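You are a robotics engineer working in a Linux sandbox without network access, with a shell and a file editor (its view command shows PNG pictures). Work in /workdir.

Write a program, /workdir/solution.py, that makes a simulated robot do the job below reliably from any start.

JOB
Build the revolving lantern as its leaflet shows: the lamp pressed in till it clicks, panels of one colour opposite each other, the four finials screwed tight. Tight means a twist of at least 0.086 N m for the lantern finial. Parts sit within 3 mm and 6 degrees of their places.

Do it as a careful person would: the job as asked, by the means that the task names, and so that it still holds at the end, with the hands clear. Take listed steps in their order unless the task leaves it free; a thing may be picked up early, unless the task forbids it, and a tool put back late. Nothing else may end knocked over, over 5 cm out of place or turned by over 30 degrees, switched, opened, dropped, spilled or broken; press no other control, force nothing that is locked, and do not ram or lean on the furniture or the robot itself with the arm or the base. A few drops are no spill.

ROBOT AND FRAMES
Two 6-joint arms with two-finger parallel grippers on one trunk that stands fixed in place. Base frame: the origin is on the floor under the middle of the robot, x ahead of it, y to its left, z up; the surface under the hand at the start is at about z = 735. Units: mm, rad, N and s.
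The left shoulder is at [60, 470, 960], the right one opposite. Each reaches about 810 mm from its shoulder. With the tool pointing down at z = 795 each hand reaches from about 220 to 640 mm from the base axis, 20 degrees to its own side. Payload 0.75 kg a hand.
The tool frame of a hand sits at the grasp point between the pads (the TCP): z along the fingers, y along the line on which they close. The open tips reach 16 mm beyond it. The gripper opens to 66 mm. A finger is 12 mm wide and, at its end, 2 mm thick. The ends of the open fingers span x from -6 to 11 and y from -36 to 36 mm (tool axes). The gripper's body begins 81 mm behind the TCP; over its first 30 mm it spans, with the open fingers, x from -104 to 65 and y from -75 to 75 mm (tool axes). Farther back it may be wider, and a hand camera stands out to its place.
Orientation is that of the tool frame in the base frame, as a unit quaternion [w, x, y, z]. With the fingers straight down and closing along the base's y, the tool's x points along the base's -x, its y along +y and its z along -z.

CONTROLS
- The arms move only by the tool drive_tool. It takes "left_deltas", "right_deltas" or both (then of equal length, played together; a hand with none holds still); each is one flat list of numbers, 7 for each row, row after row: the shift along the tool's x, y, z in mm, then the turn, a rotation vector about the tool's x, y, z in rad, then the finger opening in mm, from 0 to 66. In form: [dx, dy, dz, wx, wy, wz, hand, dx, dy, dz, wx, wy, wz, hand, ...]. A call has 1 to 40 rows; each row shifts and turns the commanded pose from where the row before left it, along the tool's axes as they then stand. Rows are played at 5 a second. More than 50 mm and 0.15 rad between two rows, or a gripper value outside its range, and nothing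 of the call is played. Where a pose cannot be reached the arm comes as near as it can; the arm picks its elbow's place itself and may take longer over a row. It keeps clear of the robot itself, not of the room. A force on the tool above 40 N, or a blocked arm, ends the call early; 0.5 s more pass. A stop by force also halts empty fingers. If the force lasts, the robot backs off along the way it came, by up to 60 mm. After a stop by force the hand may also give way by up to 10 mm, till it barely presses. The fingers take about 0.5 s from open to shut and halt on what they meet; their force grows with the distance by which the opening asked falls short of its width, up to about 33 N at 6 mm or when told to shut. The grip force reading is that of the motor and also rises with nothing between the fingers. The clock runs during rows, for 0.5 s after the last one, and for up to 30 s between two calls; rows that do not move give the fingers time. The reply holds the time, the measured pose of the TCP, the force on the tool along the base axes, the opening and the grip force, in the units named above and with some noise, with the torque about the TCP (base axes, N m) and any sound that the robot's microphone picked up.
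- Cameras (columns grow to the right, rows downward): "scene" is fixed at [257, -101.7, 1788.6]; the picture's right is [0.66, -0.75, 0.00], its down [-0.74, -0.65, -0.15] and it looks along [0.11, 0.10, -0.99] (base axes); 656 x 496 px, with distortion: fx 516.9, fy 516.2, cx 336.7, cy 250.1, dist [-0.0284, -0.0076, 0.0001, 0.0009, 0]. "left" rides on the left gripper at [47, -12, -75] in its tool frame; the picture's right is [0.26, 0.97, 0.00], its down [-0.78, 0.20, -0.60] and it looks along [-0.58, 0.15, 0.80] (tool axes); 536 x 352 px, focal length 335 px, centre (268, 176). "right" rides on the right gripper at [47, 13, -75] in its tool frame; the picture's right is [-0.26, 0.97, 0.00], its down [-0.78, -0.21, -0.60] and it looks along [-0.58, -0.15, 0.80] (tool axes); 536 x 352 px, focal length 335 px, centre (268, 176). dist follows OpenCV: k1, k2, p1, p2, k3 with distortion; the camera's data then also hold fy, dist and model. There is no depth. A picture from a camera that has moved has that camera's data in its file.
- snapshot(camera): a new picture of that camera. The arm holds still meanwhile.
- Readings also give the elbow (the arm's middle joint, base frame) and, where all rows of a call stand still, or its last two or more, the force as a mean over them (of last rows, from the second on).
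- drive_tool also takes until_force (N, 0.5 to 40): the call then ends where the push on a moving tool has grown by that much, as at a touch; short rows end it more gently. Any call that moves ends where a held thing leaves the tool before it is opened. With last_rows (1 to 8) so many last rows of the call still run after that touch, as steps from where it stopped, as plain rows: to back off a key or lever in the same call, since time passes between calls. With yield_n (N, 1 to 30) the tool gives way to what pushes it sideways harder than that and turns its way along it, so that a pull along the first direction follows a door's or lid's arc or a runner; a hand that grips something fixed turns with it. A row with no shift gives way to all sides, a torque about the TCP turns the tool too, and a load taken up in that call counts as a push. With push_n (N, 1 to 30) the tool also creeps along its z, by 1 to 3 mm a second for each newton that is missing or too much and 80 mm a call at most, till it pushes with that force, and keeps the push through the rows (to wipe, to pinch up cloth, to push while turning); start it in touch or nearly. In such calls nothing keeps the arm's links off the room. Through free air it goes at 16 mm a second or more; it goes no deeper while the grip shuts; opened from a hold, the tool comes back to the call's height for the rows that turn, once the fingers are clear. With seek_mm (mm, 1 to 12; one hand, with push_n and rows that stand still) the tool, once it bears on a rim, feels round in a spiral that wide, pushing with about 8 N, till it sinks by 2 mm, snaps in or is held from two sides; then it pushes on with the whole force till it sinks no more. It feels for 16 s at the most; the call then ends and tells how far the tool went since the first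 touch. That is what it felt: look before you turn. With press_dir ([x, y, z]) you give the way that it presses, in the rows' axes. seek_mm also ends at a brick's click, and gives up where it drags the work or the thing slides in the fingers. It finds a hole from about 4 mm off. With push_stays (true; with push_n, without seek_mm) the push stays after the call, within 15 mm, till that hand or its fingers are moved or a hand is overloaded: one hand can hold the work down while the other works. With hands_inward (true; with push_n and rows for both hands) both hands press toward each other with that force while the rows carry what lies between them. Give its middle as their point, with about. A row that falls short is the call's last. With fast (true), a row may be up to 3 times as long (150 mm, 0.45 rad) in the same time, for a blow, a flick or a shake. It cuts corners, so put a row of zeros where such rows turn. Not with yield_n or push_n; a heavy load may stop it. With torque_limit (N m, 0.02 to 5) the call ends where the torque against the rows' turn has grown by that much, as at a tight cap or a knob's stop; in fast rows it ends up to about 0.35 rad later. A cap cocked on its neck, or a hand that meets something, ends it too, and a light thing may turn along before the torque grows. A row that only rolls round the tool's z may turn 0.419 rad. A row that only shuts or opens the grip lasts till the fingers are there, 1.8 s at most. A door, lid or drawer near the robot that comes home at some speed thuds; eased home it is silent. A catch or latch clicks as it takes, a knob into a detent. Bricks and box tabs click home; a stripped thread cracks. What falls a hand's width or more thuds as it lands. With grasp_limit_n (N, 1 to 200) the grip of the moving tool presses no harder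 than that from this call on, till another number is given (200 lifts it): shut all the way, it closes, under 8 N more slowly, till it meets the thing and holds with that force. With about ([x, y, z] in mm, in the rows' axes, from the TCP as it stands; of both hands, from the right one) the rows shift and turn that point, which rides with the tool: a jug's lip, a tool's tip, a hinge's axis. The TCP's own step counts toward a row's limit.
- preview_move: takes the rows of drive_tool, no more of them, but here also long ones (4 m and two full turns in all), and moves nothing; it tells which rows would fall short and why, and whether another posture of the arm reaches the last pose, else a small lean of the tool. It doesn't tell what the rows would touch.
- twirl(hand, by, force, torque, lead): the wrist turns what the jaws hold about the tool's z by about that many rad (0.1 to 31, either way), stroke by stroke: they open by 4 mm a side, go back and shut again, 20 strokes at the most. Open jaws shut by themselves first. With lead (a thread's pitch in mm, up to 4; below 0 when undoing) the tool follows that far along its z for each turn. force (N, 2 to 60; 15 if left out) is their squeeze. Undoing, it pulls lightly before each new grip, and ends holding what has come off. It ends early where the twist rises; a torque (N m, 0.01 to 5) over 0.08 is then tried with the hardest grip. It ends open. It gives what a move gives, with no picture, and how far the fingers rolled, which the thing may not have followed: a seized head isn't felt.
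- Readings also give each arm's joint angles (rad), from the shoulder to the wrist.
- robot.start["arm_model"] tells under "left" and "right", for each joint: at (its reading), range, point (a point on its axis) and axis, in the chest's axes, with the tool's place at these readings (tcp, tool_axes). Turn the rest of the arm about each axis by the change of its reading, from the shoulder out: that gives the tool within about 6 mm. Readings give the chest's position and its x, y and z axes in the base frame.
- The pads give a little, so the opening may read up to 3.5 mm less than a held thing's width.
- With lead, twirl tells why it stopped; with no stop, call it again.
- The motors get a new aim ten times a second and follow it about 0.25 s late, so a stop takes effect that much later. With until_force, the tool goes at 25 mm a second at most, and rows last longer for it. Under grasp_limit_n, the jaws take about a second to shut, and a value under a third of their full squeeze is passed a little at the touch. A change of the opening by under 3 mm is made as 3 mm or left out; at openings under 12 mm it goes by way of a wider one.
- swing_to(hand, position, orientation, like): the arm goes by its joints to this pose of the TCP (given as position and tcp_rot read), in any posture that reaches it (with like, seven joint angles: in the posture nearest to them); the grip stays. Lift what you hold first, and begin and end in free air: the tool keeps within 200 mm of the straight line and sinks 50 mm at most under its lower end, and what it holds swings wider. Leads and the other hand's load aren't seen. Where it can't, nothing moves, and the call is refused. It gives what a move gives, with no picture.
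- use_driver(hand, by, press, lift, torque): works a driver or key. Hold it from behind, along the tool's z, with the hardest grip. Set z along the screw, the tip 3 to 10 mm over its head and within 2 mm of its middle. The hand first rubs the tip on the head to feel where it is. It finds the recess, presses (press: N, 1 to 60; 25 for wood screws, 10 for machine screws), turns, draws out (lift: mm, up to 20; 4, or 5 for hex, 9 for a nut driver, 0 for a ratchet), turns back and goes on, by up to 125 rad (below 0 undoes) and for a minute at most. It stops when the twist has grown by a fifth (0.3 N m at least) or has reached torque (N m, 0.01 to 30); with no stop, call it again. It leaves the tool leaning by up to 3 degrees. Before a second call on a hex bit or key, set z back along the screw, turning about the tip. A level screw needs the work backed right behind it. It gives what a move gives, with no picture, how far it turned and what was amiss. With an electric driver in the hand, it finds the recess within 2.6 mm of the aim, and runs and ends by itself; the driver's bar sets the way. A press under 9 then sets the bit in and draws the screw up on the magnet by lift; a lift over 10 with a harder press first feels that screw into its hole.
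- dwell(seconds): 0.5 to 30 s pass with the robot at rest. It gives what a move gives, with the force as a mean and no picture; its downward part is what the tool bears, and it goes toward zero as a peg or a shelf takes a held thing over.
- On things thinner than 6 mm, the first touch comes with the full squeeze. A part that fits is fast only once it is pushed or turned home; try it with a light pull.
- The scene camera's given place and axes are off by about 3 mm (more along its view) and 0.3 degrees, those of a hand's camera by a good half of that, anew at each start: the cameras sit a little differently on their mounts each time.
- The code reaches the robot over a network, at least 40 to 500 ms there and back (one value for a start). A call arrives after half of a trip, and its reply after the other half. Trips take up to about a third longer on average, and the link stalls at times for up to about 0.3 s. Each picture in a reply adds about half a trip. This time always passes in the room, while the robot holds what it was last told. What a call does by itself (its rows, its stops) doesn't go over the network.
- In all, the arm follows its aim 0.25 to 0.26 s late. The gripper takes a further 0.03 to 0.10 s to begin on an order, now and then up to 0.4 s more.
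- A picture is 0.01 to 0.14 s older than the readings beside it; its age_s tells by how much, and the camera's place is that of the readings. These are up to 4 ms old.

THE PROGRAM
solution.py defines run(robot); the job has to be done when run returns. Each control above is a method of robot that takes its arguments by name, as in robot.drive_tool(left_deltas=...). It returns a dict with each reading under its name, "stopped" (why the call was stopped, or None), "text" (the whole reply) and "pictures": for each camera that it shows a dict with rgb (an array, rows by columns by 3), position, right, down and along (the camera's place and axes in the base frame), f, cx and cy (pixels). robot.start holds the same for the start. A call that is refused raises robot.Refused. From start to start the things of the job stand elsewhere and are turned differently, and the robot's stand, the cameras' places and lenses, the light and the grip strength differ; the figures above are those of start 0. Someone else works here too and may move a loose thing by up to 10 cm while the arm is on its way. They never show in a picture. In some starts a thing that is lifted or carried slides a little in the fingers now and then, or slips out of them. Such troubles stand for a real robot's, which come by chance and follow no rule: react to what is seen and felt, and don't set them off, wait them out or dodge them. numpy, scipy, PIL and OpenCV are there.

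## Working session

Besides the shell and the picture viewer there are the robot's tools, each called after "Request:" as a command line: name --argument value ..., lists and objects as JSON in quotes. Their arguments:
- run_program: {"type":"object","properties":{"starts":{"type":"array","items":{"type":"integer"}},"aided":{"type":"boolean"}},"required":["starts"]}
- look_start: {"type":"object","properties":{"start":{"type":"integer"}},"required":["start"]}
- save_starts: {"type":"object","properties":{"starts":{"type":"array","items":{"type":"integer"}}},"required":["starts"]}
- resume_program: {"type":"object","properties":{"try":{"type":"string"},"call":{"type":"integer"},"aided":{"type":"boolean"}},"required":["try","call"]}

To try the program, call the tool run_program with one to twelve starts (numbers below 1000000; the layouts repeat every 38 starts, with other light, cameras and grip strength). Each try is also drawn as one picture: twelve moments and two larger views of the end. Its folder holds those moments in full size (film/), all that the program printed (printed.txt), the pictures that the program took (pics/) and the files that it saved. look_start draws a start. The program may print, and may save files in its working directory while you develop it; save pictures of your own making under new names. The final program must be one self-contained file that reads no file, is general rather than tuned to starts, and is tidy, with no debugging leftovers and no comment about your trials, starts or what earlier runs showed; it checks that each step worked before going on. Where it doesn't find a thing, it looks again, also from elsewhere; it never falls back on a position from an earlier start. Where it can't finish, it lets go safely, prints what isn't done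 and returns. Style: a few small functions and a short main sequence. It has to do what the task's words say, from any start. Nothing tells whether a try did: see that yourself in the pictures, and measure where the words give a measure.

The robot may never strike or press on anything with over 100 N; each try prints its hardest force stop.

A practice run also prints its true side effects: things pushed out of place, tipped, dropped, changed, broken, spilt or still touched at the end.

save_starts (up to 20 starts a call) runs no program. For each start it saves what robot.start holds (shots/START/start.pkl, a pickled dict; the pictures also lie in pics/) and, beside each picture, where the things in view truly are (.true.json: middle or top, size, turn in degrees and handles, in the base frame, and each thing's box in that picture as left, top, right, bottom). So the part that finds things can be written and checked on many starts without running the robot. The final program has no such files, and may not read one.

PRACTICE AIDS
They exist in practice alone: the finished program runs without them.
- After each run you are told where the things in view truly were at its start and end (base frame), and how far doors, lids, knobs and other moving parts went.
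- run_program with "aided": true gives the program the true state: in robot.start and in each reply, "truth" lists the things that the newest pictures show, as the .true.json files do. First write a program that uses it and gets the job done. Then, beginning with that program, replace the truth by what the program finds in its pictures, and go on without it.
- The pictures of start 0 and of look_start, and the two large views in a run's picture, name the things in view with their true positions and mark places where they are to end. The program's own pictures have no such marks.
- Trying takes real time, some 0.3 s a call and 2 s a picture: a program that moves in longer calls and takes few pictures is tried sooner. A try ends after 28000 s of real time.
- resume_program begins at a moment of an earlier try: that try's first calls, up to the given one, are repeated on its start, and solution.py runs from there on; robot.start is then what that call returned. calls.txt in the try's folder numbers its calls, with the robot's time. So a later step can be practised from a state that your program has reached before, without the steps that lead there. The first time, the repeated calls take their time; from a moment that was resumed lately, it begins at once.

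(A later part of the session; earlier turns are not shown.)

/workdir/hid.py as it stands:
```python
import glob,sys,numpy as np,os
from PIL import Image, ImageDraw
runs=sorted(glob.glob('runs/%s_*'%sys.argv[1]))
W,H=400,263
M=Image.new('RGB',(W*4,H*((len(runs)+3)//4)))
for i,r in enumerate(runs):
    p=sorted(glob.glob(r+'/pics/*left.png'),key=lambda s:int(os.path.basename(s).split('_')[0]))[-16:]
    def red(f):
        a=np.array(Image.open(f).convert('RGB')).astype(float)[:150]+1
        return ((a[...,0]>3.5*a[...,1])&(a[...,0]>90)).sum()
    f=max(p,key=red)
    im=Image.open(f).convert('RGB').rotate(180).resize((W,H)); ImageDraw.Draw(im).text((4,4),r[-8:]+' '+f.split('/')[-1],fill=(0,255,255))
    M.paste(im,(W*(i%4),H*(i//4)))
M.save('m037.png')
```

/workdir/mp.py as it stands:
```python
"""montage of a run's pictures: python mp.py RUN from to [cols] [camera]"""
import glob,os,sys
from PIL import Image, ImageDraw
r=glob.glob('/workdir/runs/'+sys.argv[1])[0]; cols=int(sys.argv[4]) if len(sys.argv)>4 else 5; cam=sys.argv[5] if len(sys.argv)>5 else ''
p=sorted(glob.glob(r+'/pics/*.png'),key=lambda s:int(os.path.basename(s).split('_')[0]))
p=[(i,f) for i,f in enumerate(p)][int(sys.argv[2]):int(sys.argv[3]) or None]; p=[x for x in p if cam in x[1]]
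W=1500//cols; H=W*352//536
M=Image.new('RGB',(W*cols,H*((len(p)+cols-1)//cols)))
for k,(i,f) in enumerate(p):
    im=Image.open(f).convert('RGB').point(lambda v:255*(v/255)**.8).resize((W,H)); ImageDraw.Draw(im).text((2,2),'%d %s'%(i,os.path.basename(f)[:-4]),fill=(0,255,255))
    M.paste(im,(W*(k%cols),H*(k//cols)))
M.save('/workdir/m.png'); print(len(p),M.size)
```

Request:
run_program --starts '[114,138,98,83,84,85,86,87,90,94,96,97]'

```text
start 114: the program ran to its end; ended at 1937 s after 974 calls; force stops 0; side effects: none; picture: runs/046_start114/film.png
truly, at the start (base frame, mm): lantern base middle [438.0, -57.0, 759.0], turned 101.0 degrees; lantern drum middle [302.0, -241.0, 775.0], turned -69.0 degrees; lantern post middle [314.0, 205.0, 815.0], turned -88.0 degrees; lantern post middle [316.0, 155.0, 815.0], turned -88.0 degrees; lantern post middle [317.0, 105.0, 815.0], turned -88.0 degrees; lantern post middle [319.0, 55.0, 815.0], turned -88.0 degrees; red lantern panel middle [419.0, 148.0, 795.0], turned -88.0 degrees; yellow lantern panel middle [515.0, 151.0, 795.0], turned -88.0 degrees; red lantern panel middle [467.0, 150.0, 795.0], turned -88.0 degrees; yellow lantern panel middle [563.0, 153.0, 795.0], turned -88.0 degrees; lantern roof middle [555.0, -274.0, 760.0], turned 97.0 degrees; spindle lamp middle [371.0, 122.0, 758.0], turned -115.0 degrees; lantern finial middle [350.0, -174.0, 753.0], turned 50.0 degrees; lantern finial middle [285.0, -145.0, 753.0], turned 110.0 degrees; lantern finial middle [618.0, -155.0, 753.0], turned 111.0 degrees; lantern finial middle [614.0, -110.0, 753.0], turned 147.0 degrees
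truly, at the end (base frame, mm): lantern base middle [347.0, -209.0, 759.0], turned 91.0 degrees; lantern drum middle [346.0, -208.0, 816.0], turned -22.0 degrees; lantern post middle [396.0, -158.0, 826.0], turned 179.0 degrees; lantern post middle [296.0, -159.0, 826.0], turned -92.0 degrees; lantern post middle [298.0, -260.0, 826.0], turned -1.0 degrees; lantern post middle [398.0, -257.0, 826.0], turned 88.0 degrees; red lantern panel middle [348.0, -258.0, 826.0], turned -178.0 degrees; yellow lantern panel middle [297.0, -209.0, 826.0], turned -88.0 degrees; red lantern panel middle [346.0, -159.0, 826.0], turned -179.0 degrees; yellow lantern panel middle [397.0, -208.0, 826.0], turned -88.0 degrees; lantern roof middle [347.0, -209.0, 896.0], turned 91.0 degrees; lantern finial middle [298.0, -260.0, 900.0], turned -21.0 degrees; lantern finial middle [396.0, -158.0, 900.0], turned 77.0 degrees; lantern finial middle [296.0, -159.0, 900.0], turned -85.0 degrees; lantern finial middle [398.0, -257.0, 900.0], turned -24.0 degrees
trouble: the base slipped from the right hand
trouble: the fingers missed the lamp
the lantern is built

start 138: the program ran to its end; ended at 1955 s after 1094 calls; force stops 0; side effects: none; picture: runs/046_start138/film.png
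truly, at the start (base frame, mm): lantern base middle [515.0, -136.0, 759.0], turned -85.0 degrees; lantern drum middle [427.0, -313.0, 775.0], turned 99.0 degrees; lantern post middle [362.0, 118.0, 815.0], turned -87.0 degrees; lantern post middle [365.0, 68.0, 815.0], turned -87.0 degrees; lantern post middle [368.0, 18.0, 815.0], turned -87.0 degrees; lantern post middle [371.0, -32.0, 815.0], turned -87.0 degrees; red lantern panel middle [469.0, 64.0, 795.0], turned -87.0 degrees; yellow lantern panel middle [565.0, 70.0, 795.0], turned -87.0 degrees; red lantern panel middle [517.0, 67.0, 795.0], turned -87.0 degrees; yellow lantern panel middle [613.0, 73.0, 795.0], turned -87.0 degrees; lantern roof middle [579.0, -350.0, 760.0], turned -163.0 degrees; spindle lamp middle [323.0, -337.0, 761.0], turned -141.0 degrees; lantern finial middle [688.0, -180.0, 753.0], turned 121.0 degrees; lantern finial middle [408.0, -372.0, 753.0], turned 159.0 degrees; lantern finial middle [402.0, -4.0, 753.0], turned -130.0 degrees; lantern finial middle [458.0, -240.0, 753.0], turned -167.0 degrees
truly, at the end (base frame, mm): lantern base middle [390.0, -211.0, 759.0], turned -88.0 degrees; lantern drum middle [390.0, -211.0, 816.0], turned 129.0 degrees; lantern post middle [438.0, -159.0, 826.0], turned 180.0 degrees; lantern post middle [339.0, -162.0, 826.0], turned -91.0 degrees; lantern post middle [342.0, -262.0, 826.0], turned 0.0 degrees; lantern post middle [442.0, -259.0, 826.0], turned 88.0 degrees; red lantern panel middle [392.0, -261.0, 826.0], turned -177.0 degrees; yellow lantern panel middle [340.0, -212.0, 826.0], turned 92.0 degrees; yellow lantern panel middle [440.0, -209.0, 826.0], turned -87.0 degrees; lantern roof middle [390.0, -211.0, 896.0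], turned -177.0 degrees; lantern finial middle [442.0, -259.0, 900.0], turned -11.0 degrees; lantern finial middle [438.0, -160.0, 900.0], turned -106.0 degrees; lantern finial middle [339.0, -162.0, 900.0], turned -38.0 degrees; lantern finial middle [342.0, -263.0, 900.0], turned -74.0 degrees
trouble: the finial isn't where it was
trouble: no way to take the finial
the lantern is built

start 98: the program ran to its end; ended at 1801 s after 1073 calls; force stops 0; side effects: none; picture: runs/046_start98/film.png
truly, at the start (base frame, mm): lantern base middle [525.0, -47.0, 759.0], turned -113.0 degrees; lantern drum middle [509.0, -273.0, 775.0], turned -18.0 degrees; lantern post middle [386.0, 199.0, 815.0], turned -89.0 degrees; lantern post middle [386.0, 149.0, 815.0], turned -89.0 degrees; lantern post middle [387.0, 99.0, 815.0], turned -89.0 degrees; lantern post middle [388.0, 49.0, 815.0], turned -89.0 degrees; red lantern panel middle [490.0, 140.0, 795.0], turned -89.0 degrees; yellow lantern panel middle [586.0, 142.0, 795.0], turned -89.0 degrees; red lantern panel middle [538.0, 141.0, 795.0], turned -89.0 degrees; yellow lantern panel middle [634.0, 142.0, 795.0], turned -89.0 degrees; lantern roof middle [632.0, -268.0, 760.0], turned -172.0 degrees; spindle lamp middle [513.0, 243.0, 749.0], turned -168.0 degrees; lantern finial middle [335.0, -224.0, 753.0], turned 47.0 degrees; lantern finial middle [416.0, -124.0, 753.0], turned 5.0 degrees; lantern finial middle [638.0, 59.0, 753.0], turned 105.0 degrees; lantern finial middle [327.0, -13.0, 753.0], turned 19.0 degrees
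truly, at the end (base frame, mm): lantern base middle [394.0, -223.0, 759.0], turned -90.0 degrees; lantern drum middle [393.0, -224.0, 816.0], turned 3.0 degrees; lantern post middle [444.0, -173.0, 826.0], turned 177.0 degrees; lantern post middle [443.0, -274.0, 826.0], turned 86.0 degrees; red lantern panel middle [393.0, -273.0, 826.0], turned 179.0 degrees; yellow lantern panel middle [443.0, -223.0, 826.0], turned -90.0 degrees; lantern roof middle [394.0, -222.0, 896.0], turned -180.0 degrees; lantern finial middle [444.0, -173.0, 900.0], turned -81.0 degrees; lantern finial middle [343.0, -272.0, 900.0], turned -22.0 degrees; lantern finial middle [443.0, -274.0, 900.0], turned -29.0 degrees; lantern finial middle [344.0, -173.0, 900.0], turned 19.0 degrees
trouble: the finial slipped from the right hand
trouble: the finial slipped from the right hand
trouble: no way to take the finial
trouble: no way to take the finial
trouble: the fingers missed the panel
the lantern is built

start 83: the program ran to its end; ended at 1940 s after 1005 calls; force stops 0; side effects: none; picture: runs/046_start83/film.png
truly, at the start (base frame, mm): lantern base middle [489.0, 5.0, 759.0], turned -91.0 degrees; lantern drum middle [290.0, -66.0, 775.0], turned 174.0 degrees; lantern post middle [329.0, 253.0, 815.0], turned -91.0 degrees; lantern post middle [328.0, 203.0, 815.0], turned -91.0 degrees; lantern post middle [327.0, 153.0, 815.0], turned -91.0 degrees; lantern post middle [326.0, 103.0, 815.0], turned -91.0 degrees; red lantern panel middle [431.0, 191.0, 795.0], turned -91.0 degrees; yellow lantern panel middle [527.0, 189.0, 795.0], turned -91.0 degrees; red lantern panel middle [479.0, 190.0, 795.0], turned -91.0 degrees; yellow lantern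 panel middle [575.0, 188.0, 795.0], turned -91.0 degrees; lantern roof middle [553.0, -218.0, 760.0], turned -53.0 degrees; spindle lamp middle [407.0, -95.0, 758.0], turned 133.0 degrees; lantern finial middle [347.0, -69.0, 753.0], turned 43.0 degrees; lantern finial middle [512.0, -96.0, 753.0], turned -28.0 degrees; lantern finial middle [310.0, 66.0, 753.0], turned -146.0 degrees; lantern finial middle [313.0, -293.0, 744.0], turned -89.0 degrees
truly, at the end (base frame, mm): lantern base middle [333.0, -182.0, 759.0], turned -93.0 degrees; lantern drum middle [333.0, -182.0, 816.0], turned 158.0 degrees; lantern post middle [385.0, -135.0, 826.0], turned 175.0 degrees; lantern post middle [286.0, -130.0, 827.0], turned -96.0 degrees; lantern post middle [281.0, -229.0, 827.0], turned -4.0 degrees; lantern post middle [381.0, -234.0, 826.0], turned 84.0 degrees; red lantern panel middle [331.0, -232.0, 826.0], turned -2.0 degrees; yellow lantern panel middle [283.0, -179.0, 826.0], turned 87.0 degrees; red lantern panel middle [335.0, -133.0, 826.0], turned -2.0 degrees; yellow lantern panel middle [383.0, -184.0, 826.0], turned -92.0 degrees; lantern roof middle [332.0, -183.0, 896.0], turned -3.0 degrees; lantern finial middle [281.0, -229.0, 901.0], turned -67.0 degrees; lantern finial middle [286.0, -130.0, 901.0], turned -21.0 degrees; lantern finial middle [381.0, -234.0, 900.0], turned 29.0 degrees; lantern finial middle [385.0, -135.0, 900.0], turned -163.0 degrees
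the lantern is built

start 84: the program ran to its end; ended at 1937 s after 1026 calls; force stops 2, the hardest at 40 N; side effects: none; picture: runs/046_start84/film.png
truly, at the start (base frame, mm): lantern base middle [594.0, -27.0, 759.0], turned 117.0 degrees; lantern drum middle [390.0, 9.0, 775.0], turned 119.0 degrees; lantern post middle [410.0, 235.0, 815.0], turned -90.0 degrees; lantern post middle [410.0, 185.0, 815.0], turned -90.0 degrees; lantern post middle [410.0, 135.0, 815.0], turned -90.0 degrees; lantern post middle [410.0, 85.0, 815.0], turned -90.0 degrees; red lantern panel middle [513.0, 175.0, 795.0], turned -90.0 degrees; yellow lantern panel middle [609.0, 175.0, 795.0], turned -90.0 degrees; red lantern panel middle [561.0, 175.0, 795.0], turned -90.0 degrees; yellow lantern panel middle [657.0, 175.0, 795.0], turned -90.0 degrees; lantern roof middle [593.0, -255.0, 760.0], turned 143.0 degrees; spindle lamp middle [463.0, 419.0, 749.0], turned -102.0 degrees; lantern finial middle [462.0, -4.0, 753.0], turned 44.0 degrees; lantern finial middle [405.0, -120.0, 753.0], turned 164.0 degrees; lantern finial middle [346.0, -73.0, 753.0], turned 7.0 degrees; lantern finial middle [505.0, 95.0, 753.0], turned -156.0 degrees
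truly, at the end (base frame, mm): lantern base middle [415.0, -200.0, 759.0], turned 90.0 degrees; lantern drum middle [414.0, -199.0, 816.0], turned 90.0 degrees; lantern post middle [465.0, -151.0, 826.0], turned 178.0 degrees; lantern post middle [365.0, -150.0, 826.0], turned -94.0 degrees; lantern post middle [365.0, -250.0, 826.0], turned -3.0 degrees; lantern post middle [464.0, -250.0, 826.0], turned 86.0 degrees; red lantern panel middle [415.0, -250.0, 826.0], turned -179.0 degrees; red lantern panel middle [415.0, -150.0, 826.0], turned 180.0 degrees; yellow lantern panel middle [465.0, -200.0, 826.0], turned -89.0 degrees; lantern roof middle [414.0, -201.0, 896.0], turned -180.0 degrees; lantern finial middle [365.0, -150.0, 900.0], turned -72.0 degrees; lantern finial middle [365.0, -250.0, 900.0], turned -115.0 degrees; lantern finial middle [465.0, -151.0, 900.0], turned -74.0 degrees; lantern finial middle [464.0, -250.0, 900.0], turned 75.0 degrees
trouble: the right arm was stopped: stopped in row 5 (right hand): the force on the tool passed its limit at 40 N (the readings are from after the stop); the commanded pose is now the measured one
trouble: no way to take the lamp
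trouble: no way to take the lamp
trouble: the left arm was stopped: stopped in row 4 (left hand): the force on the tool passed its limit at 40 N (the readings are from after the stop); the commanded pose is now the measured one
the lantern is built

start 85: the program ran to its end; ended at 1858 s after 1067 calls; force stops 0; side effects: none; picture: runs/046_start85/film.png
truly, at the start (base frame, mm): lantern base middle [535.0, -106.0, 759.0], turned -93.0 degrees; lantern drum middle [334.0, -141.0, 775.0], turned 109.0 degrees; lantern post middle [382.0, 147.0, 815.0], turned -93.0 degrees; lantern post middle [380.0, 97.0, 815.0], turned -93.0 degrees; lantern post middle [378.0, 47.0, 815.0], turned -93.0 degrees; lantern post middle [375.0, -3.0, 815.0], turned -93.0 degrees; red lantern panel middle [483.0, 82.0, 795.0], turned -93.0 degrees; yellow lantern panel middle [579.0, 77.0, 795.0], turned -93.0 degrees; red lantern panel middle [531.0, 79.0, 795.0], turned -93.0 degrees; yellow lantern panel middle [626.0, 75.0, 795.0], turned -93.0 degrees; lantern roof middle [602.0, -305.0, 760.0], turned 4.0 degrees; spindle lamp middle [464.0, -268.0, 758.0], turned 41.0 degrees; lantern finial middle [564.0, -204.0, 753.0], turned 50.0 degrees; lantern finial middle [419.0, -4.0, 753.0], turned 33.0 degrees; lantern finial middle [329.0, -15.0, 753.0], turned 177.0 degrees; lantern finial middle [426.0, -93.0, 753.0], turned 25.0 degrees
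truly, at the end (base frame, mm): lantern base middle [371.0, -217.0, 759.0], turned -95.0 degrees; lantern drum middle [372.0, -218.0, 816.0], turned 160.0 degrees; lantern post middle [426.0, -171.0, 827.0], turned 171.0 degrees; lantern post middle [326.0, -163.0, 827.0], turned -97.0 degrees; lantern post middle [317.0, -262.0, 827.0], turned -8.0 degrees; lantern post middle [416.0, -271.0, 826.0], turned 82.0 degrees; red lantern panel middle [367.0, -267.0, 826.0], turned 175.0 degrees; yellow lantern panel middle [322.0, -213.0, 827.0], turned -95.0 degrees; red lantern panel middle [376.0, -167.0, 826.0], turned 176.0 degrees; yellow lantern panel middle [421.0, -221.0, 826.0], turned 85.0 degrees; lantern roof middle [372.0, -218.0, 896.0], turned -6.0 degrees; lantern finial middle [326.0, -163.0, 900.0], turned -107.0 degrees; lantern finial middle [416.0, -271.0, 900.0], turned 67.0 degrees; lantern finial middle [317.0, -262.0, 900.0], turned 160.0 degrees; lantern finial middle [426.0, -171.0, 900.0], turned 60.0 degrees
trouble: the finial slipped from the right hand
trouble: no way to take the finial
trouble: the finial isn't where it was
trouble: the finial isn't where it was
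trouble: the finial slipped from the right hand
trouble: no way to take the finial
the lantern is built

start 86: the program ran to its end; ended at 1704 s after 1010 calls; force stops 0; side effects: none; picture: runs/046_start86/film.png
truly, at the start (base frame, mm): lantern base middle [464.0, 8.0, 759.0], turned 9.0 degrees; lantern drum middle [371.0, -179.0, 775.0], turned -58.0 degrees; lantern post middle [336.0, 242.0, 815.0], turned -91.0 degrees; lantern post middle [335.0, 192.0, 815.0], turned -91.0 degrees; lantern post middle [334.0, 142.0, 815.0], turned -91.0 degrees; lantern post middle [333.0, 92.0, 815.0], turned -91.0 degrees; red lantern panel middle [438.0, 180.0, 795.0], turned -91.0 degrees; yellow lantern panel middle [534.0, 178.0, 795.0], turned -91.0 degrees; red lantern panel middle [486.0, 179.0, 795.0], turned -91.0 degrees; yellow lantern panel middle [582.0, 177.0, 795.0], turned -91.0 degrees; lantern roof middle [560.0, -220.0, 760.0], turned 174.0 degrees; spindle lamp middle [485.0, 278.0, 750.0], turned 77.0 degrees; lantern finial middle [255.0, -137.0, 753.0], turned -118.0 degrees; lantern finial middle [297.0, -318.0, 744.0], turned -125.0 degrees; lantern finial middle [264.0, -93.0, 753.0], turned 172.0 degrees; lantern finial middle [310.0, -266.0, 753.0], turned 139.0 degrees
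truly, at the end (base frame, mm): lantern base middle [339.0, -199.0, 759.0], turned -1.0 degrees; lantern drum middle [340.0, -198.0, 816.0], turned -27.0 degrees; lantern post middle [290.0, -147.0, 826.0], turned -93.0 degrees; lantern post middle [288.0, -247.0, 826.0], turned -3.0 degrees; lantern post middle [388.0, -250.0, 826.0], turned 85.0 degrees; red lantern panel middle [338.0, -249.0, 826.0], turned 179.0 degrees; yellow lantern panel middle [289.0, -197.0, 826.0], turned -91.0 degrees; yellow lantern panel middle [389.0, -200.0, 826.0], turned -90.0 degrees; lantern roof middle [339.0, -199.0, 896.0], turned 179.0 degrees; lantern finial middle [290.0, -147.0, 900.0], turned -114.0 degrees; lantern finial middle [390.0, -150.0, 900.0], turned 37.0 degrees; lantern finial middle [388.0, -250.0, 900.0], turned -74.0 degrees; lantern finial middle [288.0, -247.0, 900.0], turned -71.0 degrees
trouble: the finial slipped from the right hand
the lantern is built

start 87: the program ran to its end; ended at 1759 s after 999 calls; force stops 0; side effects: none; picture: runs/046_start87/film.png
truly, at the start (base frame, mm): lantern base middle [537.0, -37.0, 759.0], turned -25.0 degrees; lantern drum middle [351.0, -36.0, 775.0], turned 7.0 degrees; lantern post middle [396.0, 227.0, 815.0], turned -93.0 degrees; lantern post middle [394.0, 177.0, 815.0], turned -93.0 degrees; lantern post middle [391.0, 127.0, 815.0], turned -93.0 degrees; lantern post middle [388.0, 77.0, 815.0], turned -93.0 degrees; red lantern panel middle [496.0, 161.0, 795.0], turned -93.0 degrees; yellow lantern panel middle [592.0, 156.0, 795.0], turned -93.0 degrees; red lantern panel middle [544.0, 158.0, 795.0], turned -93.0 degrees; yellow lantern panel middle [640.0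, 153.0, 795.0], turned -93.0 degrees; lantern roof middle [591.0, -280.0, 760.0], turned 64.0 degrees; spindle lamp middle [543.0, 84.0, 758.0], turned 152.0 degrees; lantern finial middle [311.0, -287.0, 753.0], turned 112.0 degrees; lantern finial middle [504.0, -161.0, 753.0], turned 17.0 degrees; lantern finial middle [434.0, 70.0, 753.0], turned 99.0 degrees; lantern finial middle [472.0, -233.0, 753.0], turned 83.0 degrees
truly, at the end (base frame, mm): lantern base middle [375.0, -209.0, 759.0], turned -4.0 degrees; lantern drum middle [375.0, -209.0, 816.0], turned -12.0 degrees; lantern post middle [428.0, -163.0, 826.0], turned 174.0 degrees; lantern post middle [328.0, -156.0, 826.0], turned -97.0 degrees; lantern post middle [321.0, -255.0, 826.0], turned -5.0 degrees; lantern post middle [421.0, -262.0, 826.0], turned 83.0 degrees; red lantern panel middle [371.0, -259.0, 826.0], turned 176.0 degrees; red lantern panel middle [378.0, -160.0, 826.0], turned 176.0 degrees; yellow lantern panel middle [424.0, -213.0, 826.0], turned 86.0 degrees; lantern roof middle [374.0, -210.0, 896.0], turned 86.0 degrees; lantern finial middle [428.0, -163.0, 900.0], turned -77.0 degrees; lantern finial middle [328.0, -156.0, 900.0], turned -73.0 degrees; lantern finial middle [421.0, -262.0, 900.0], turned -73.0 degrees; lantern finial middle [322.0, -255.0, 900.0], turned -81.0 degrees
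trouble: no way to take the lamp
the lantern is built

start 90: the program ran to its end; ended at 1905 s after 1074 calls; force stops 0; side effects: none; picture: runs/046_start90/film.png
truly, at the start (base frame, mm): lantern base middle [468.0, -13.0, 759.0], turned 145.0 degrees; lantern post middle [313.0, 212.0, 815.0], turned -89.0 degrees; lantern post middle [313.0, 162.0, 815.0], turned -89.0 degrees; lantern post middle [314.0, 112.0, 815.0], turned -89.0 degrees; lantern post middle [315.0, 62.0, 815.0], turned -89.0 degrees; red lantern panel middle [417.0, 154.0, 795.0], turned -89.0 degrees; yellow lantern panel middle [513.0, 155.0, 795.0], turned -89.0 degrees; red lantern panel middle [465.0, 155.0, 795.0], turned -89.0 degrees; yellow lantern panel middle [561.0, 156.0, 795.0], turned -89.0 degrees; lantern roof middle [514.0, -215.0, 760.0], turned -89.0 degrees; spindle lamp middle [407.0, -223.0, 758.0], turned 21.0 degrees; lantern finial middle [330.0, -276.0, 753.0], turned 64.0 degrees; lantern finial middle [449.0, -337.0, 744.0], turned -84.0 degrees; lantern finial middle [328.0, 0.0, 753.0], turned -64.0 degrees; lantern finial middle [512.0, -345.0, 744.0], turned 146.0 degrees; lantern work board middle [552.0, -29.0, 749.0], turned -89.0 degrees
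truly, at the end (base frame, mm): lantern base middle [340.0, -214.0, 759.0], turned 180.0 degrees; lantern drum middle [339.0, -214.0, 816.0], turned -73.0 degrees; lantern post middle [290.0, -264.0, 826.0], turned -3.0 degrees; lantern post middle [389.0, -265.0, 826.0], turned 87.0 degrees; red lantern panel middle [339.0, -264.0, 826.0], turned -180.0 degrees; yellow lantern panel middle [289.0, -214.0, 826.0], turned -90.0 degrees; yellow lantern panel middle [390.0, -214.0, 826.0], turned -90.0 degrees; lantern roof middle [340.0, -214.0, 896.0], turned -90.0 degrees; lantern finial middle [390.0, -164.0, 900.0], turned -53.0 degrees; lantern finial middle [290.0, -264.0, 900.0], turned 165.0 degrees; lantern finial middle [389.0, -265.0, 900.0], turned -1.0 degrees; lantern finial middle [290.0, -164.0, 900.0], turned 105.0 degrees
trouble: no way to take the finial
trouble: the finial slipped from the right hand
trouble: the finial slipped from the right hand
the lantern is built

start 94: the program ran to its end; ended at 1665 s after 954 calls; force stops 0; side effects: none; picture: runs/046_start94/film.png
truly, at the start (base frame, mm): lantern base middle [468.0, -6.0, 759.0], turned -90.0 degrees; lantern drum middle [350.0, -86.0, 775.0], turned 25.0 degrees; lantern post middle [302.0, 239.0, 815.0], turned -90.0 degrees; lantern post middle [302.0, 189.0, 815.0], turned -90.0 degrees; lantern post middle [302.0, 139.0, 815.0], turned -90.0 degrees; lantern post middle [302.0, 89.0, 815.0], turned -90.0 degrees; red lantern panel middle [406.0, 179.0, 795.0], turned -90.0 degrees; yellow lantern panel middle [502.0, 179.0, 795.0], turned -90.0 degrees; red lantern panel middle [454.0, 179.0, 795.0], turned -90.0 degrees; yellow lantern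 panel middle [550.0, 179.0, 795.0], turned -90.0 degrees; lantern roof middle [490.0, -238.0, 760.0], turned 2.0 degrees; spindle lamp middle [396.0, 270.0, 758.0], turned 66.0 degrees; lantern finial middle [342.0, -314.0, 744.0], turned 79.0 degrees; lantern finial middle [267.0, -237.0, 753.0], turned 83.0 degrees; lantern finial middle [374.0, 72.0, 753.0], turned 20.0 degrees; lantern finial middle [452.0, -107.0, 753.0], turned 56.0 degrees
truly, at the end (base frame, mm): lantern base middle [335.0, -195.0, 759.0], turned -89.0 degrees; lantern drum middle [334.0, -194.0, 816.0], turned 11.0 degrees; lantern post middle [384.0, -145.0, 826.0], turned 179.0 degrees; lantern post middle [284.0, -145.0, 827.0], turned -93.0 degrees; lantern post middle [285.0, -245.0, 827.0], turned -1.0 degrees; lantern post middle [385.0, -244.0, 826.0], turned 87.0 degrees; red lantern panel middle [335.0, -245.0, 826.0], turned -179.0 degrees; yellow lantern panel middle [285.0, -195.0, 826.0], turned -89.0 degrees; red lantern panel middle [334.0, -145.0, 826.0], turned -180.0 degrees; yellow lantern panel middle [385.0, -194.0, 826.0], turned -89.0 degrees; lantern roof middle [335.0, -195.0, 896.0], turned 0.0 degrees; lantern finial middle [285.0, -245.0, 901.0], turned 179.0 degrees; lantern finial middle [384.0, -145.0, 900.0], turned -70.0 degrees; lantern finial middle [386.0, -244.0, 900.0], turned -21.0 degrees; lantern finial middle [284.0, -145.0, 901.0], turned -23.0 degrees
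the lantern is built

start 96: the program ran to its end; ended at 1795 s after 1037 calls; force stops 0; side effects: none; picture: runs/046_start96/film.png
truly, at the start (base frame, mm): lantern base middle [481.0, -18.0, 759.0], turned 100.0 degrees; lantern drum middle [353.0, -84.0, 775.0], turned -73.0 degrees; lantern post middle [325.0, 170.0, 815.0], turned -88.0 degrees; lantern post middle [327.0, 120.0, 815.0], turned -88.0 degrees; lantern post middle [329.0, 70.0, 815.0], turned -88.0 degrees; lantern post middle [330.0, 20.0, 815.0], turned -88.0 degrees; red lantern panel middle [431.0, 113.0, 795.0], turned -88.0 degrees; yellow lantern panel middle [527.0, 116.0, 795.0], turned -88.0 degrees; red lantern panel middle [479.0, 115.0, 795.0], turned -88.0 degrees; yellow lantern panel middle [575.0, 118.0, 795.0], turned -88.0 degrees; lantern roof middle [502.0, -237.0, 760.0], turned -30.0 degrees; spindle lamp middle [471.0, 215.0, 758.0], turned -121.0 degrees; lantern finial middle [312.0, -294.0, 753.0], turned 28.0 degrees; lantern finial middle [317.0, -15.0, 753.0], turned 62.0 degrees; lantern finial middle [272.0, -213.0, 753.0], turned 54.0 degrees; lantern finial middle [629.0, -163.0, 753.0], turned 105.0 degrees
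truly, at the end (base frame, mm): lantern base middle [349.0, -217.0, 759.0], turned 91.0 degrees; lantern drum middle [348.0, -216.0, 816.0], turned -89.0 degrees; lantern post middle [298.0, -168.0, 827.0], turned -90.0 degrees; lantern post middle [300.0, -267.0, 827.0], turned -1.0 degrees; lantern post middle [400.0, -266.0, 827.0], turned 89.0 degrees; red lantern panel middle [349.0, -266.0, 827.0], turned -179.0 degrees; yellow lantern panel middle [299.0, -217.0, 827.0], turned -89.0 degrees; yellow lantern panel middle [399.0, -216.0, 826.0], turned -88.0 degrees; lantern roof middle [349.0, -216.0, 896.0], turned 1.0 degrees; lantern finial middle [397.0, -165.0, 900.0], turned -25.0 degrees; lantern finial middle [299.0, -168.0, 901.0], turned 43.0 degrees; lantern finial middle [300.0, -267.0, 901.0], turned 29.0 degrees; lantern finial middle [401.0, -266.0, 901.0], turned -48.0 degrees
trouble: the finial slipped from the right hand
the lantern is built

start 97: the program ran to its end; ended at 1044 s after 607 calls; force stops 0; side effects: none; picture: runs/046_start97/film.png
truly, at the start (base frame, mm): lantern base middle [539.0, -83.0, 759.0], turned -86.0 degrees; lantern drum middle [648.0, 4.0, 775.0], turned 66.0 degrees; lantern post middle [358.0, 150.0, 815.0], turned -86.0 degrees; lantern post middle [361.0, 100.0, 815.0], turned -86.0 degrees; lantern post middle [365.0, 50.0, 815.0], turned -86.0 degrees; lantern post middle [368.0, 0.0, 815.0], turned -86.0 degrees; red lantern panel middle [465.0, 97.0, 795.0], turned -86.0 degrees; yellow lantern panel middle [561.0, 104.0, 795.0], turned -86.0 degrees; red lantern panel middle [513.0, 101.0, 795.0], turned -86.0 degrees; yellow lantern panel middle [609.0, 107.0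, 795.0], turned -86.0 degrees; lantern roof middle [606.0, -352.0, 760.0], turned -9.0 degrees; spindle lamp middle [339.0, -174.0, 758.0], turned 100.0 degrees; lantern finial middle [303.0, -51.0, 753.0], turned 104.0 degrees; lantern finial middle [367.0, -343.0, 753.0], turned -97.0 degrees; lantern finial middle [582.0, 31.0, 753.0], turned -99.0 degrees; lantern finial middle [438.0, -79.0, 753.0], turned 92.0 degrees
truly, at the end (base frame, mm): lantern base middle [359.0, -196.0, 759.0], turned -85.0 degrees; lantern drum middle [360.0, -195.0, 816.0], turned 154.0 degrees; lantern post middle [405.0, -142.0, 826.0], turned -175.0 degrees; lantern post middle [305.0, -150.0, 826.0], turned -85.0 degrees; lantern post middle [313.0, -249.0, 826.0], turned 5.0 degrees; lantern post middle [328.0, 24.0, 815.0], turned -84.0 degrees; red lantern panel middle [429.0, 123.0, 795.0], turned -85.0 degrees; yellow lantern panel middle [517.0, 130.0, 795.0], turned -85.0 degrees; red lantern panel middle [469.0, 127.0, 795.0], turned -85.0 degrees; yellow lantern panel middle [572.0, 135.0, 795.0], turned -85.0 degrees; lantern roof middle [601.0, -317.0, 760.0], turned -8.0 degrees; spindle lamp middle [359.0, -196.0, 805.0], turned -77.0 degrees; lantern finial middle [416.0, -560.0, 747.0], turned -177.0 degrees; lantern finial middle [432.0, -434.0, 747.0], turned -16.0 degrees; lantern finial middle [394.0, -611.0, 747.0], turned 37.0 degrees; lantern finial middle [403.0, -386.0, 747.0], turned -68.0 degrees
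trouble: the fingers missed the finial
trouble: the fingers missed the finial
trouble: the fingers missed the finial
trouble: the fingers missed the finial
trouble: the fingers missed the finial
trouble: the fingers missed the drum
trouble: the racks don't show
trouble: the fingers missed the post
trouble: the fingers missed the post
trouble: the fingers missed the post
trouble: the fingers missed the post
trouble: the fingers missed the post
trouble: the fingers missed the post
not done: set in a post, slide in a panel, slide in a panel, slide in a panel, slide in a panel, lay on the roof, put a finial on, screw a finial tight, see where the lantern stands, put a finial on, screw a finial tight, see where the lantern stands, put a finial on, screw a finial tight, see where the lantern stands, put a finial on, screw a finial tight, see where the lantern stands
```

```bash
cd /workdir; cmp solution.py old/solution_046.py && echo same
python hid.py 046; python mp.py 046_start97 16 88 9
```

```text
same
72 (1494, 872)
```

View /workdir/runs/046_start97/film.png

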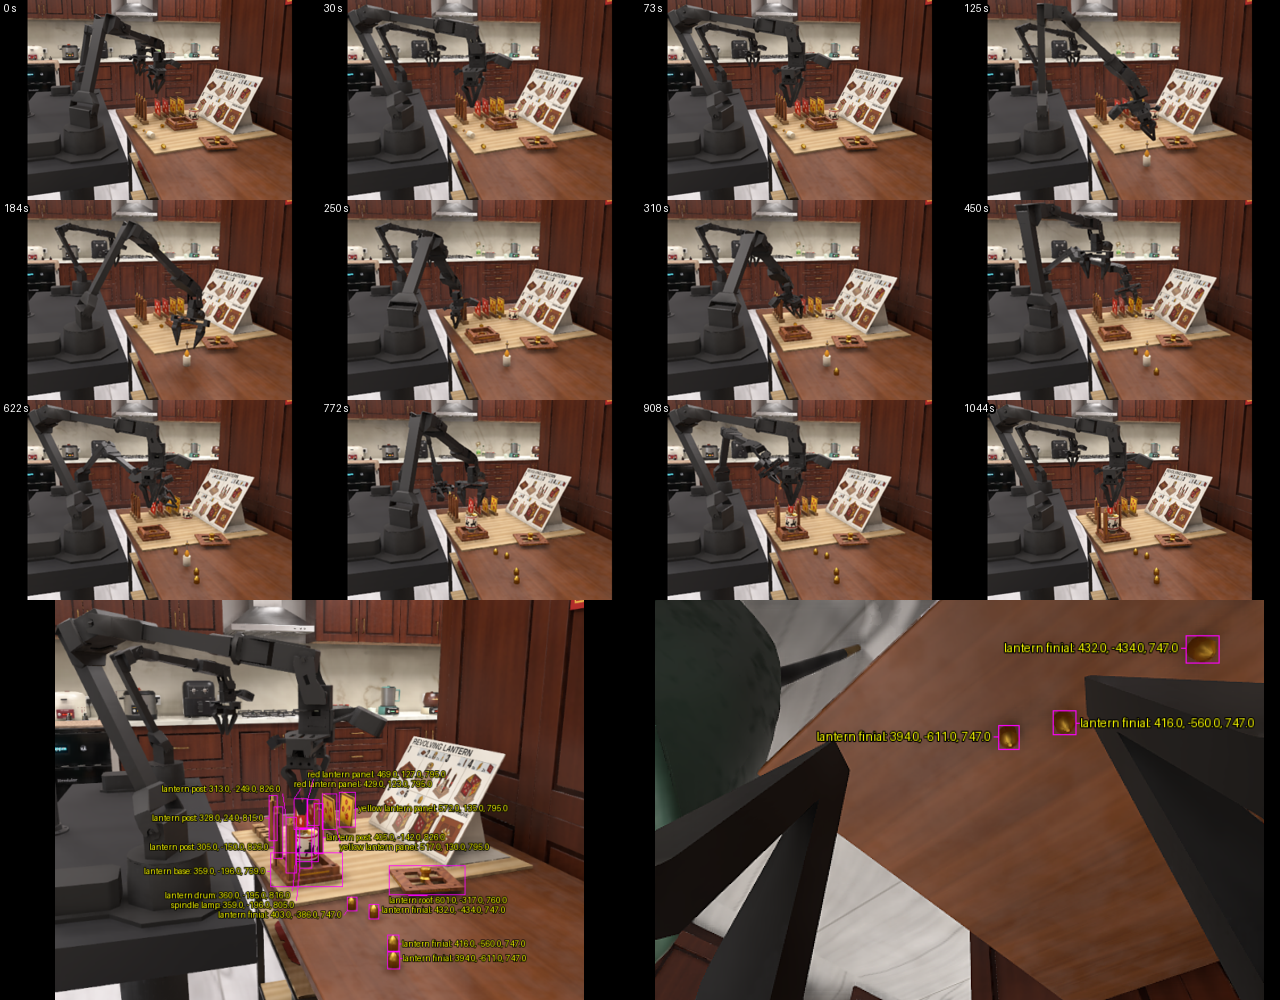

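View /workdir/m.png

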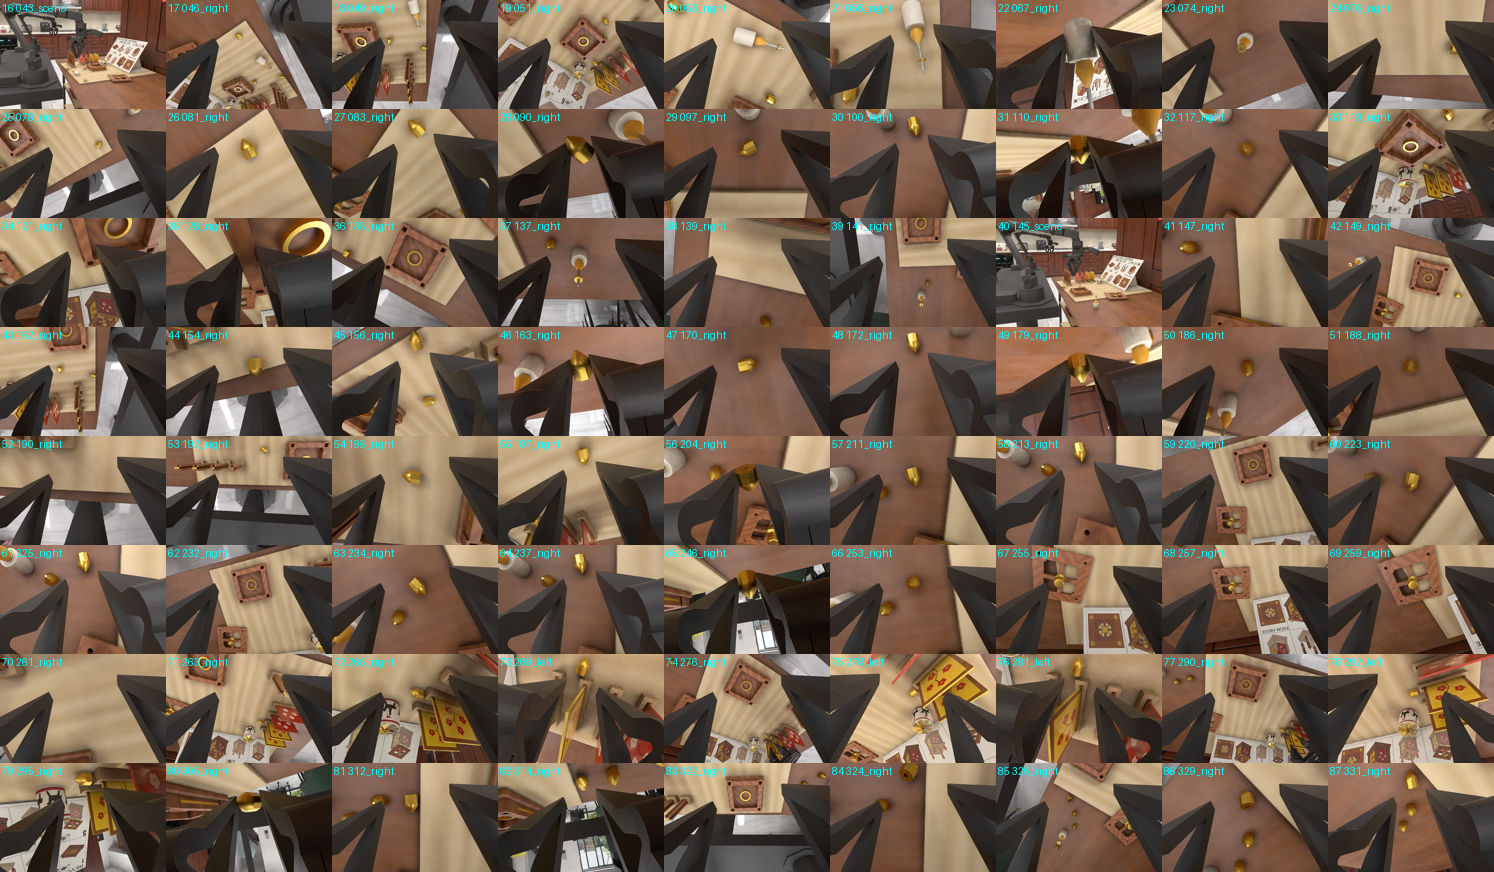

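View /workdir/m037.png

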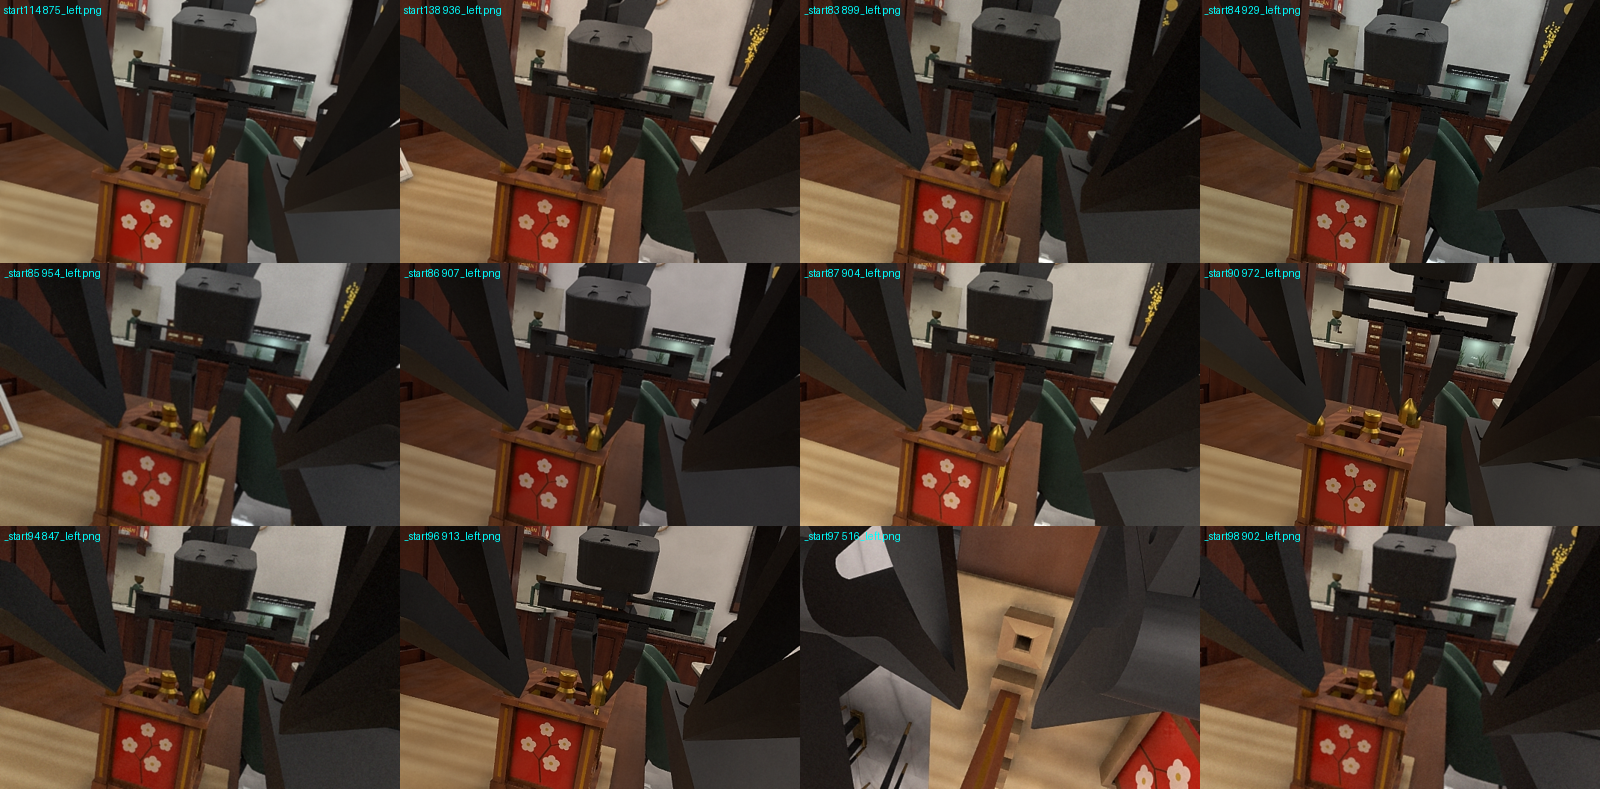

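```bash
cd /workdir && ls runs/046_start97/pics/*scene.png; python - <<'EOF'
import cv2,glob,numpy as np
P=sorted(glob.glob('runs/046_start97/pics/*scene.png'))[:4]+[sorted(glob.glob('runs/046_start97/film/*'))[-1]]
print(sorted(glob.glob('runs/046_start97/film/*')))
ims=[]
for f in P[:4]:
    im=cv2.imread(f); print(f,im.shape); im=cv2.resize(im[150:400,200:600],None,fx=1.85,fy=1.85,interpolation=cv2.INTER_CUBIC); cv2.putText(im,f[-13:],(4,18),0,.6,(255,255,0)); ims.append(im)
while len(ims)<4: ims.append(0*ims[0])
cv2.imwrite('m.png',np.vstack([np.hstack(ims[:2]),np.hstack(ims[2:4])]))
EOF
python mp.py 046_start97 100 190 10 >/dev/null 2>&1 && cp m.png m45.png; python - <<'EOF'
import cv2,glob,numpy as np
P=sorted(glob.glob('/workdir/runs/046_start97/pics/*scene.png'))[:4]
ims=[]
for f in P:
    im=cv2.imread(f); im=cv2.resize(im[150:400,200:600],None,fx=1.85,fy=1.85,interpolation=cv2.INTER_CUBIC); cv2.putText(im,f[-13:],(4,18),0,.6,(255,255,0)); ims.append(im)
while len(ims)<4: ims.append(0*ims[0])
cv2.imwrite('/workdir/m.png',np.vstack([np.hstack(ims[:2]),np.hstack(ims[2:4])]))
EOF
```

```text
runs/046_start97/pics/000_scene.png
runs/046_start97/pics/004_scene.png
runs/046_start97/pics/043_scene.png
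runs/046_start97/pics/145_scene.png
['runs/046_start97/film/00_0s.png', 'runs/046_start97/film/01_30s.png', 'runs/046_start97/film/02_73s.png', 'runs/046_start97/film/03_125s.png', 'runs/046_start97/film/04_184s.png', 'runs/046_start97/film/05_250s.png', 'runs/046_start97/film/06_310s.png', 'runs/046_start97/film/07_450s.png', 'runs/046_start97/film/08_622s.png', 'runs/046_start97/film/09_772s.png', 'runs/046_start97/film/10_908s.png', 'runs/046_start97/film/11_1044s.png']
runs/046_start97/pics/000_scene.png (496, 656, 3)
runs/046_start97/pics/004_scene.png (496, 656, 3)
runs/046_start97/pics/043_scene.png (496, 656, 3)
runs/046_start97/pics/145_scene.png (496, 656, 3)
```

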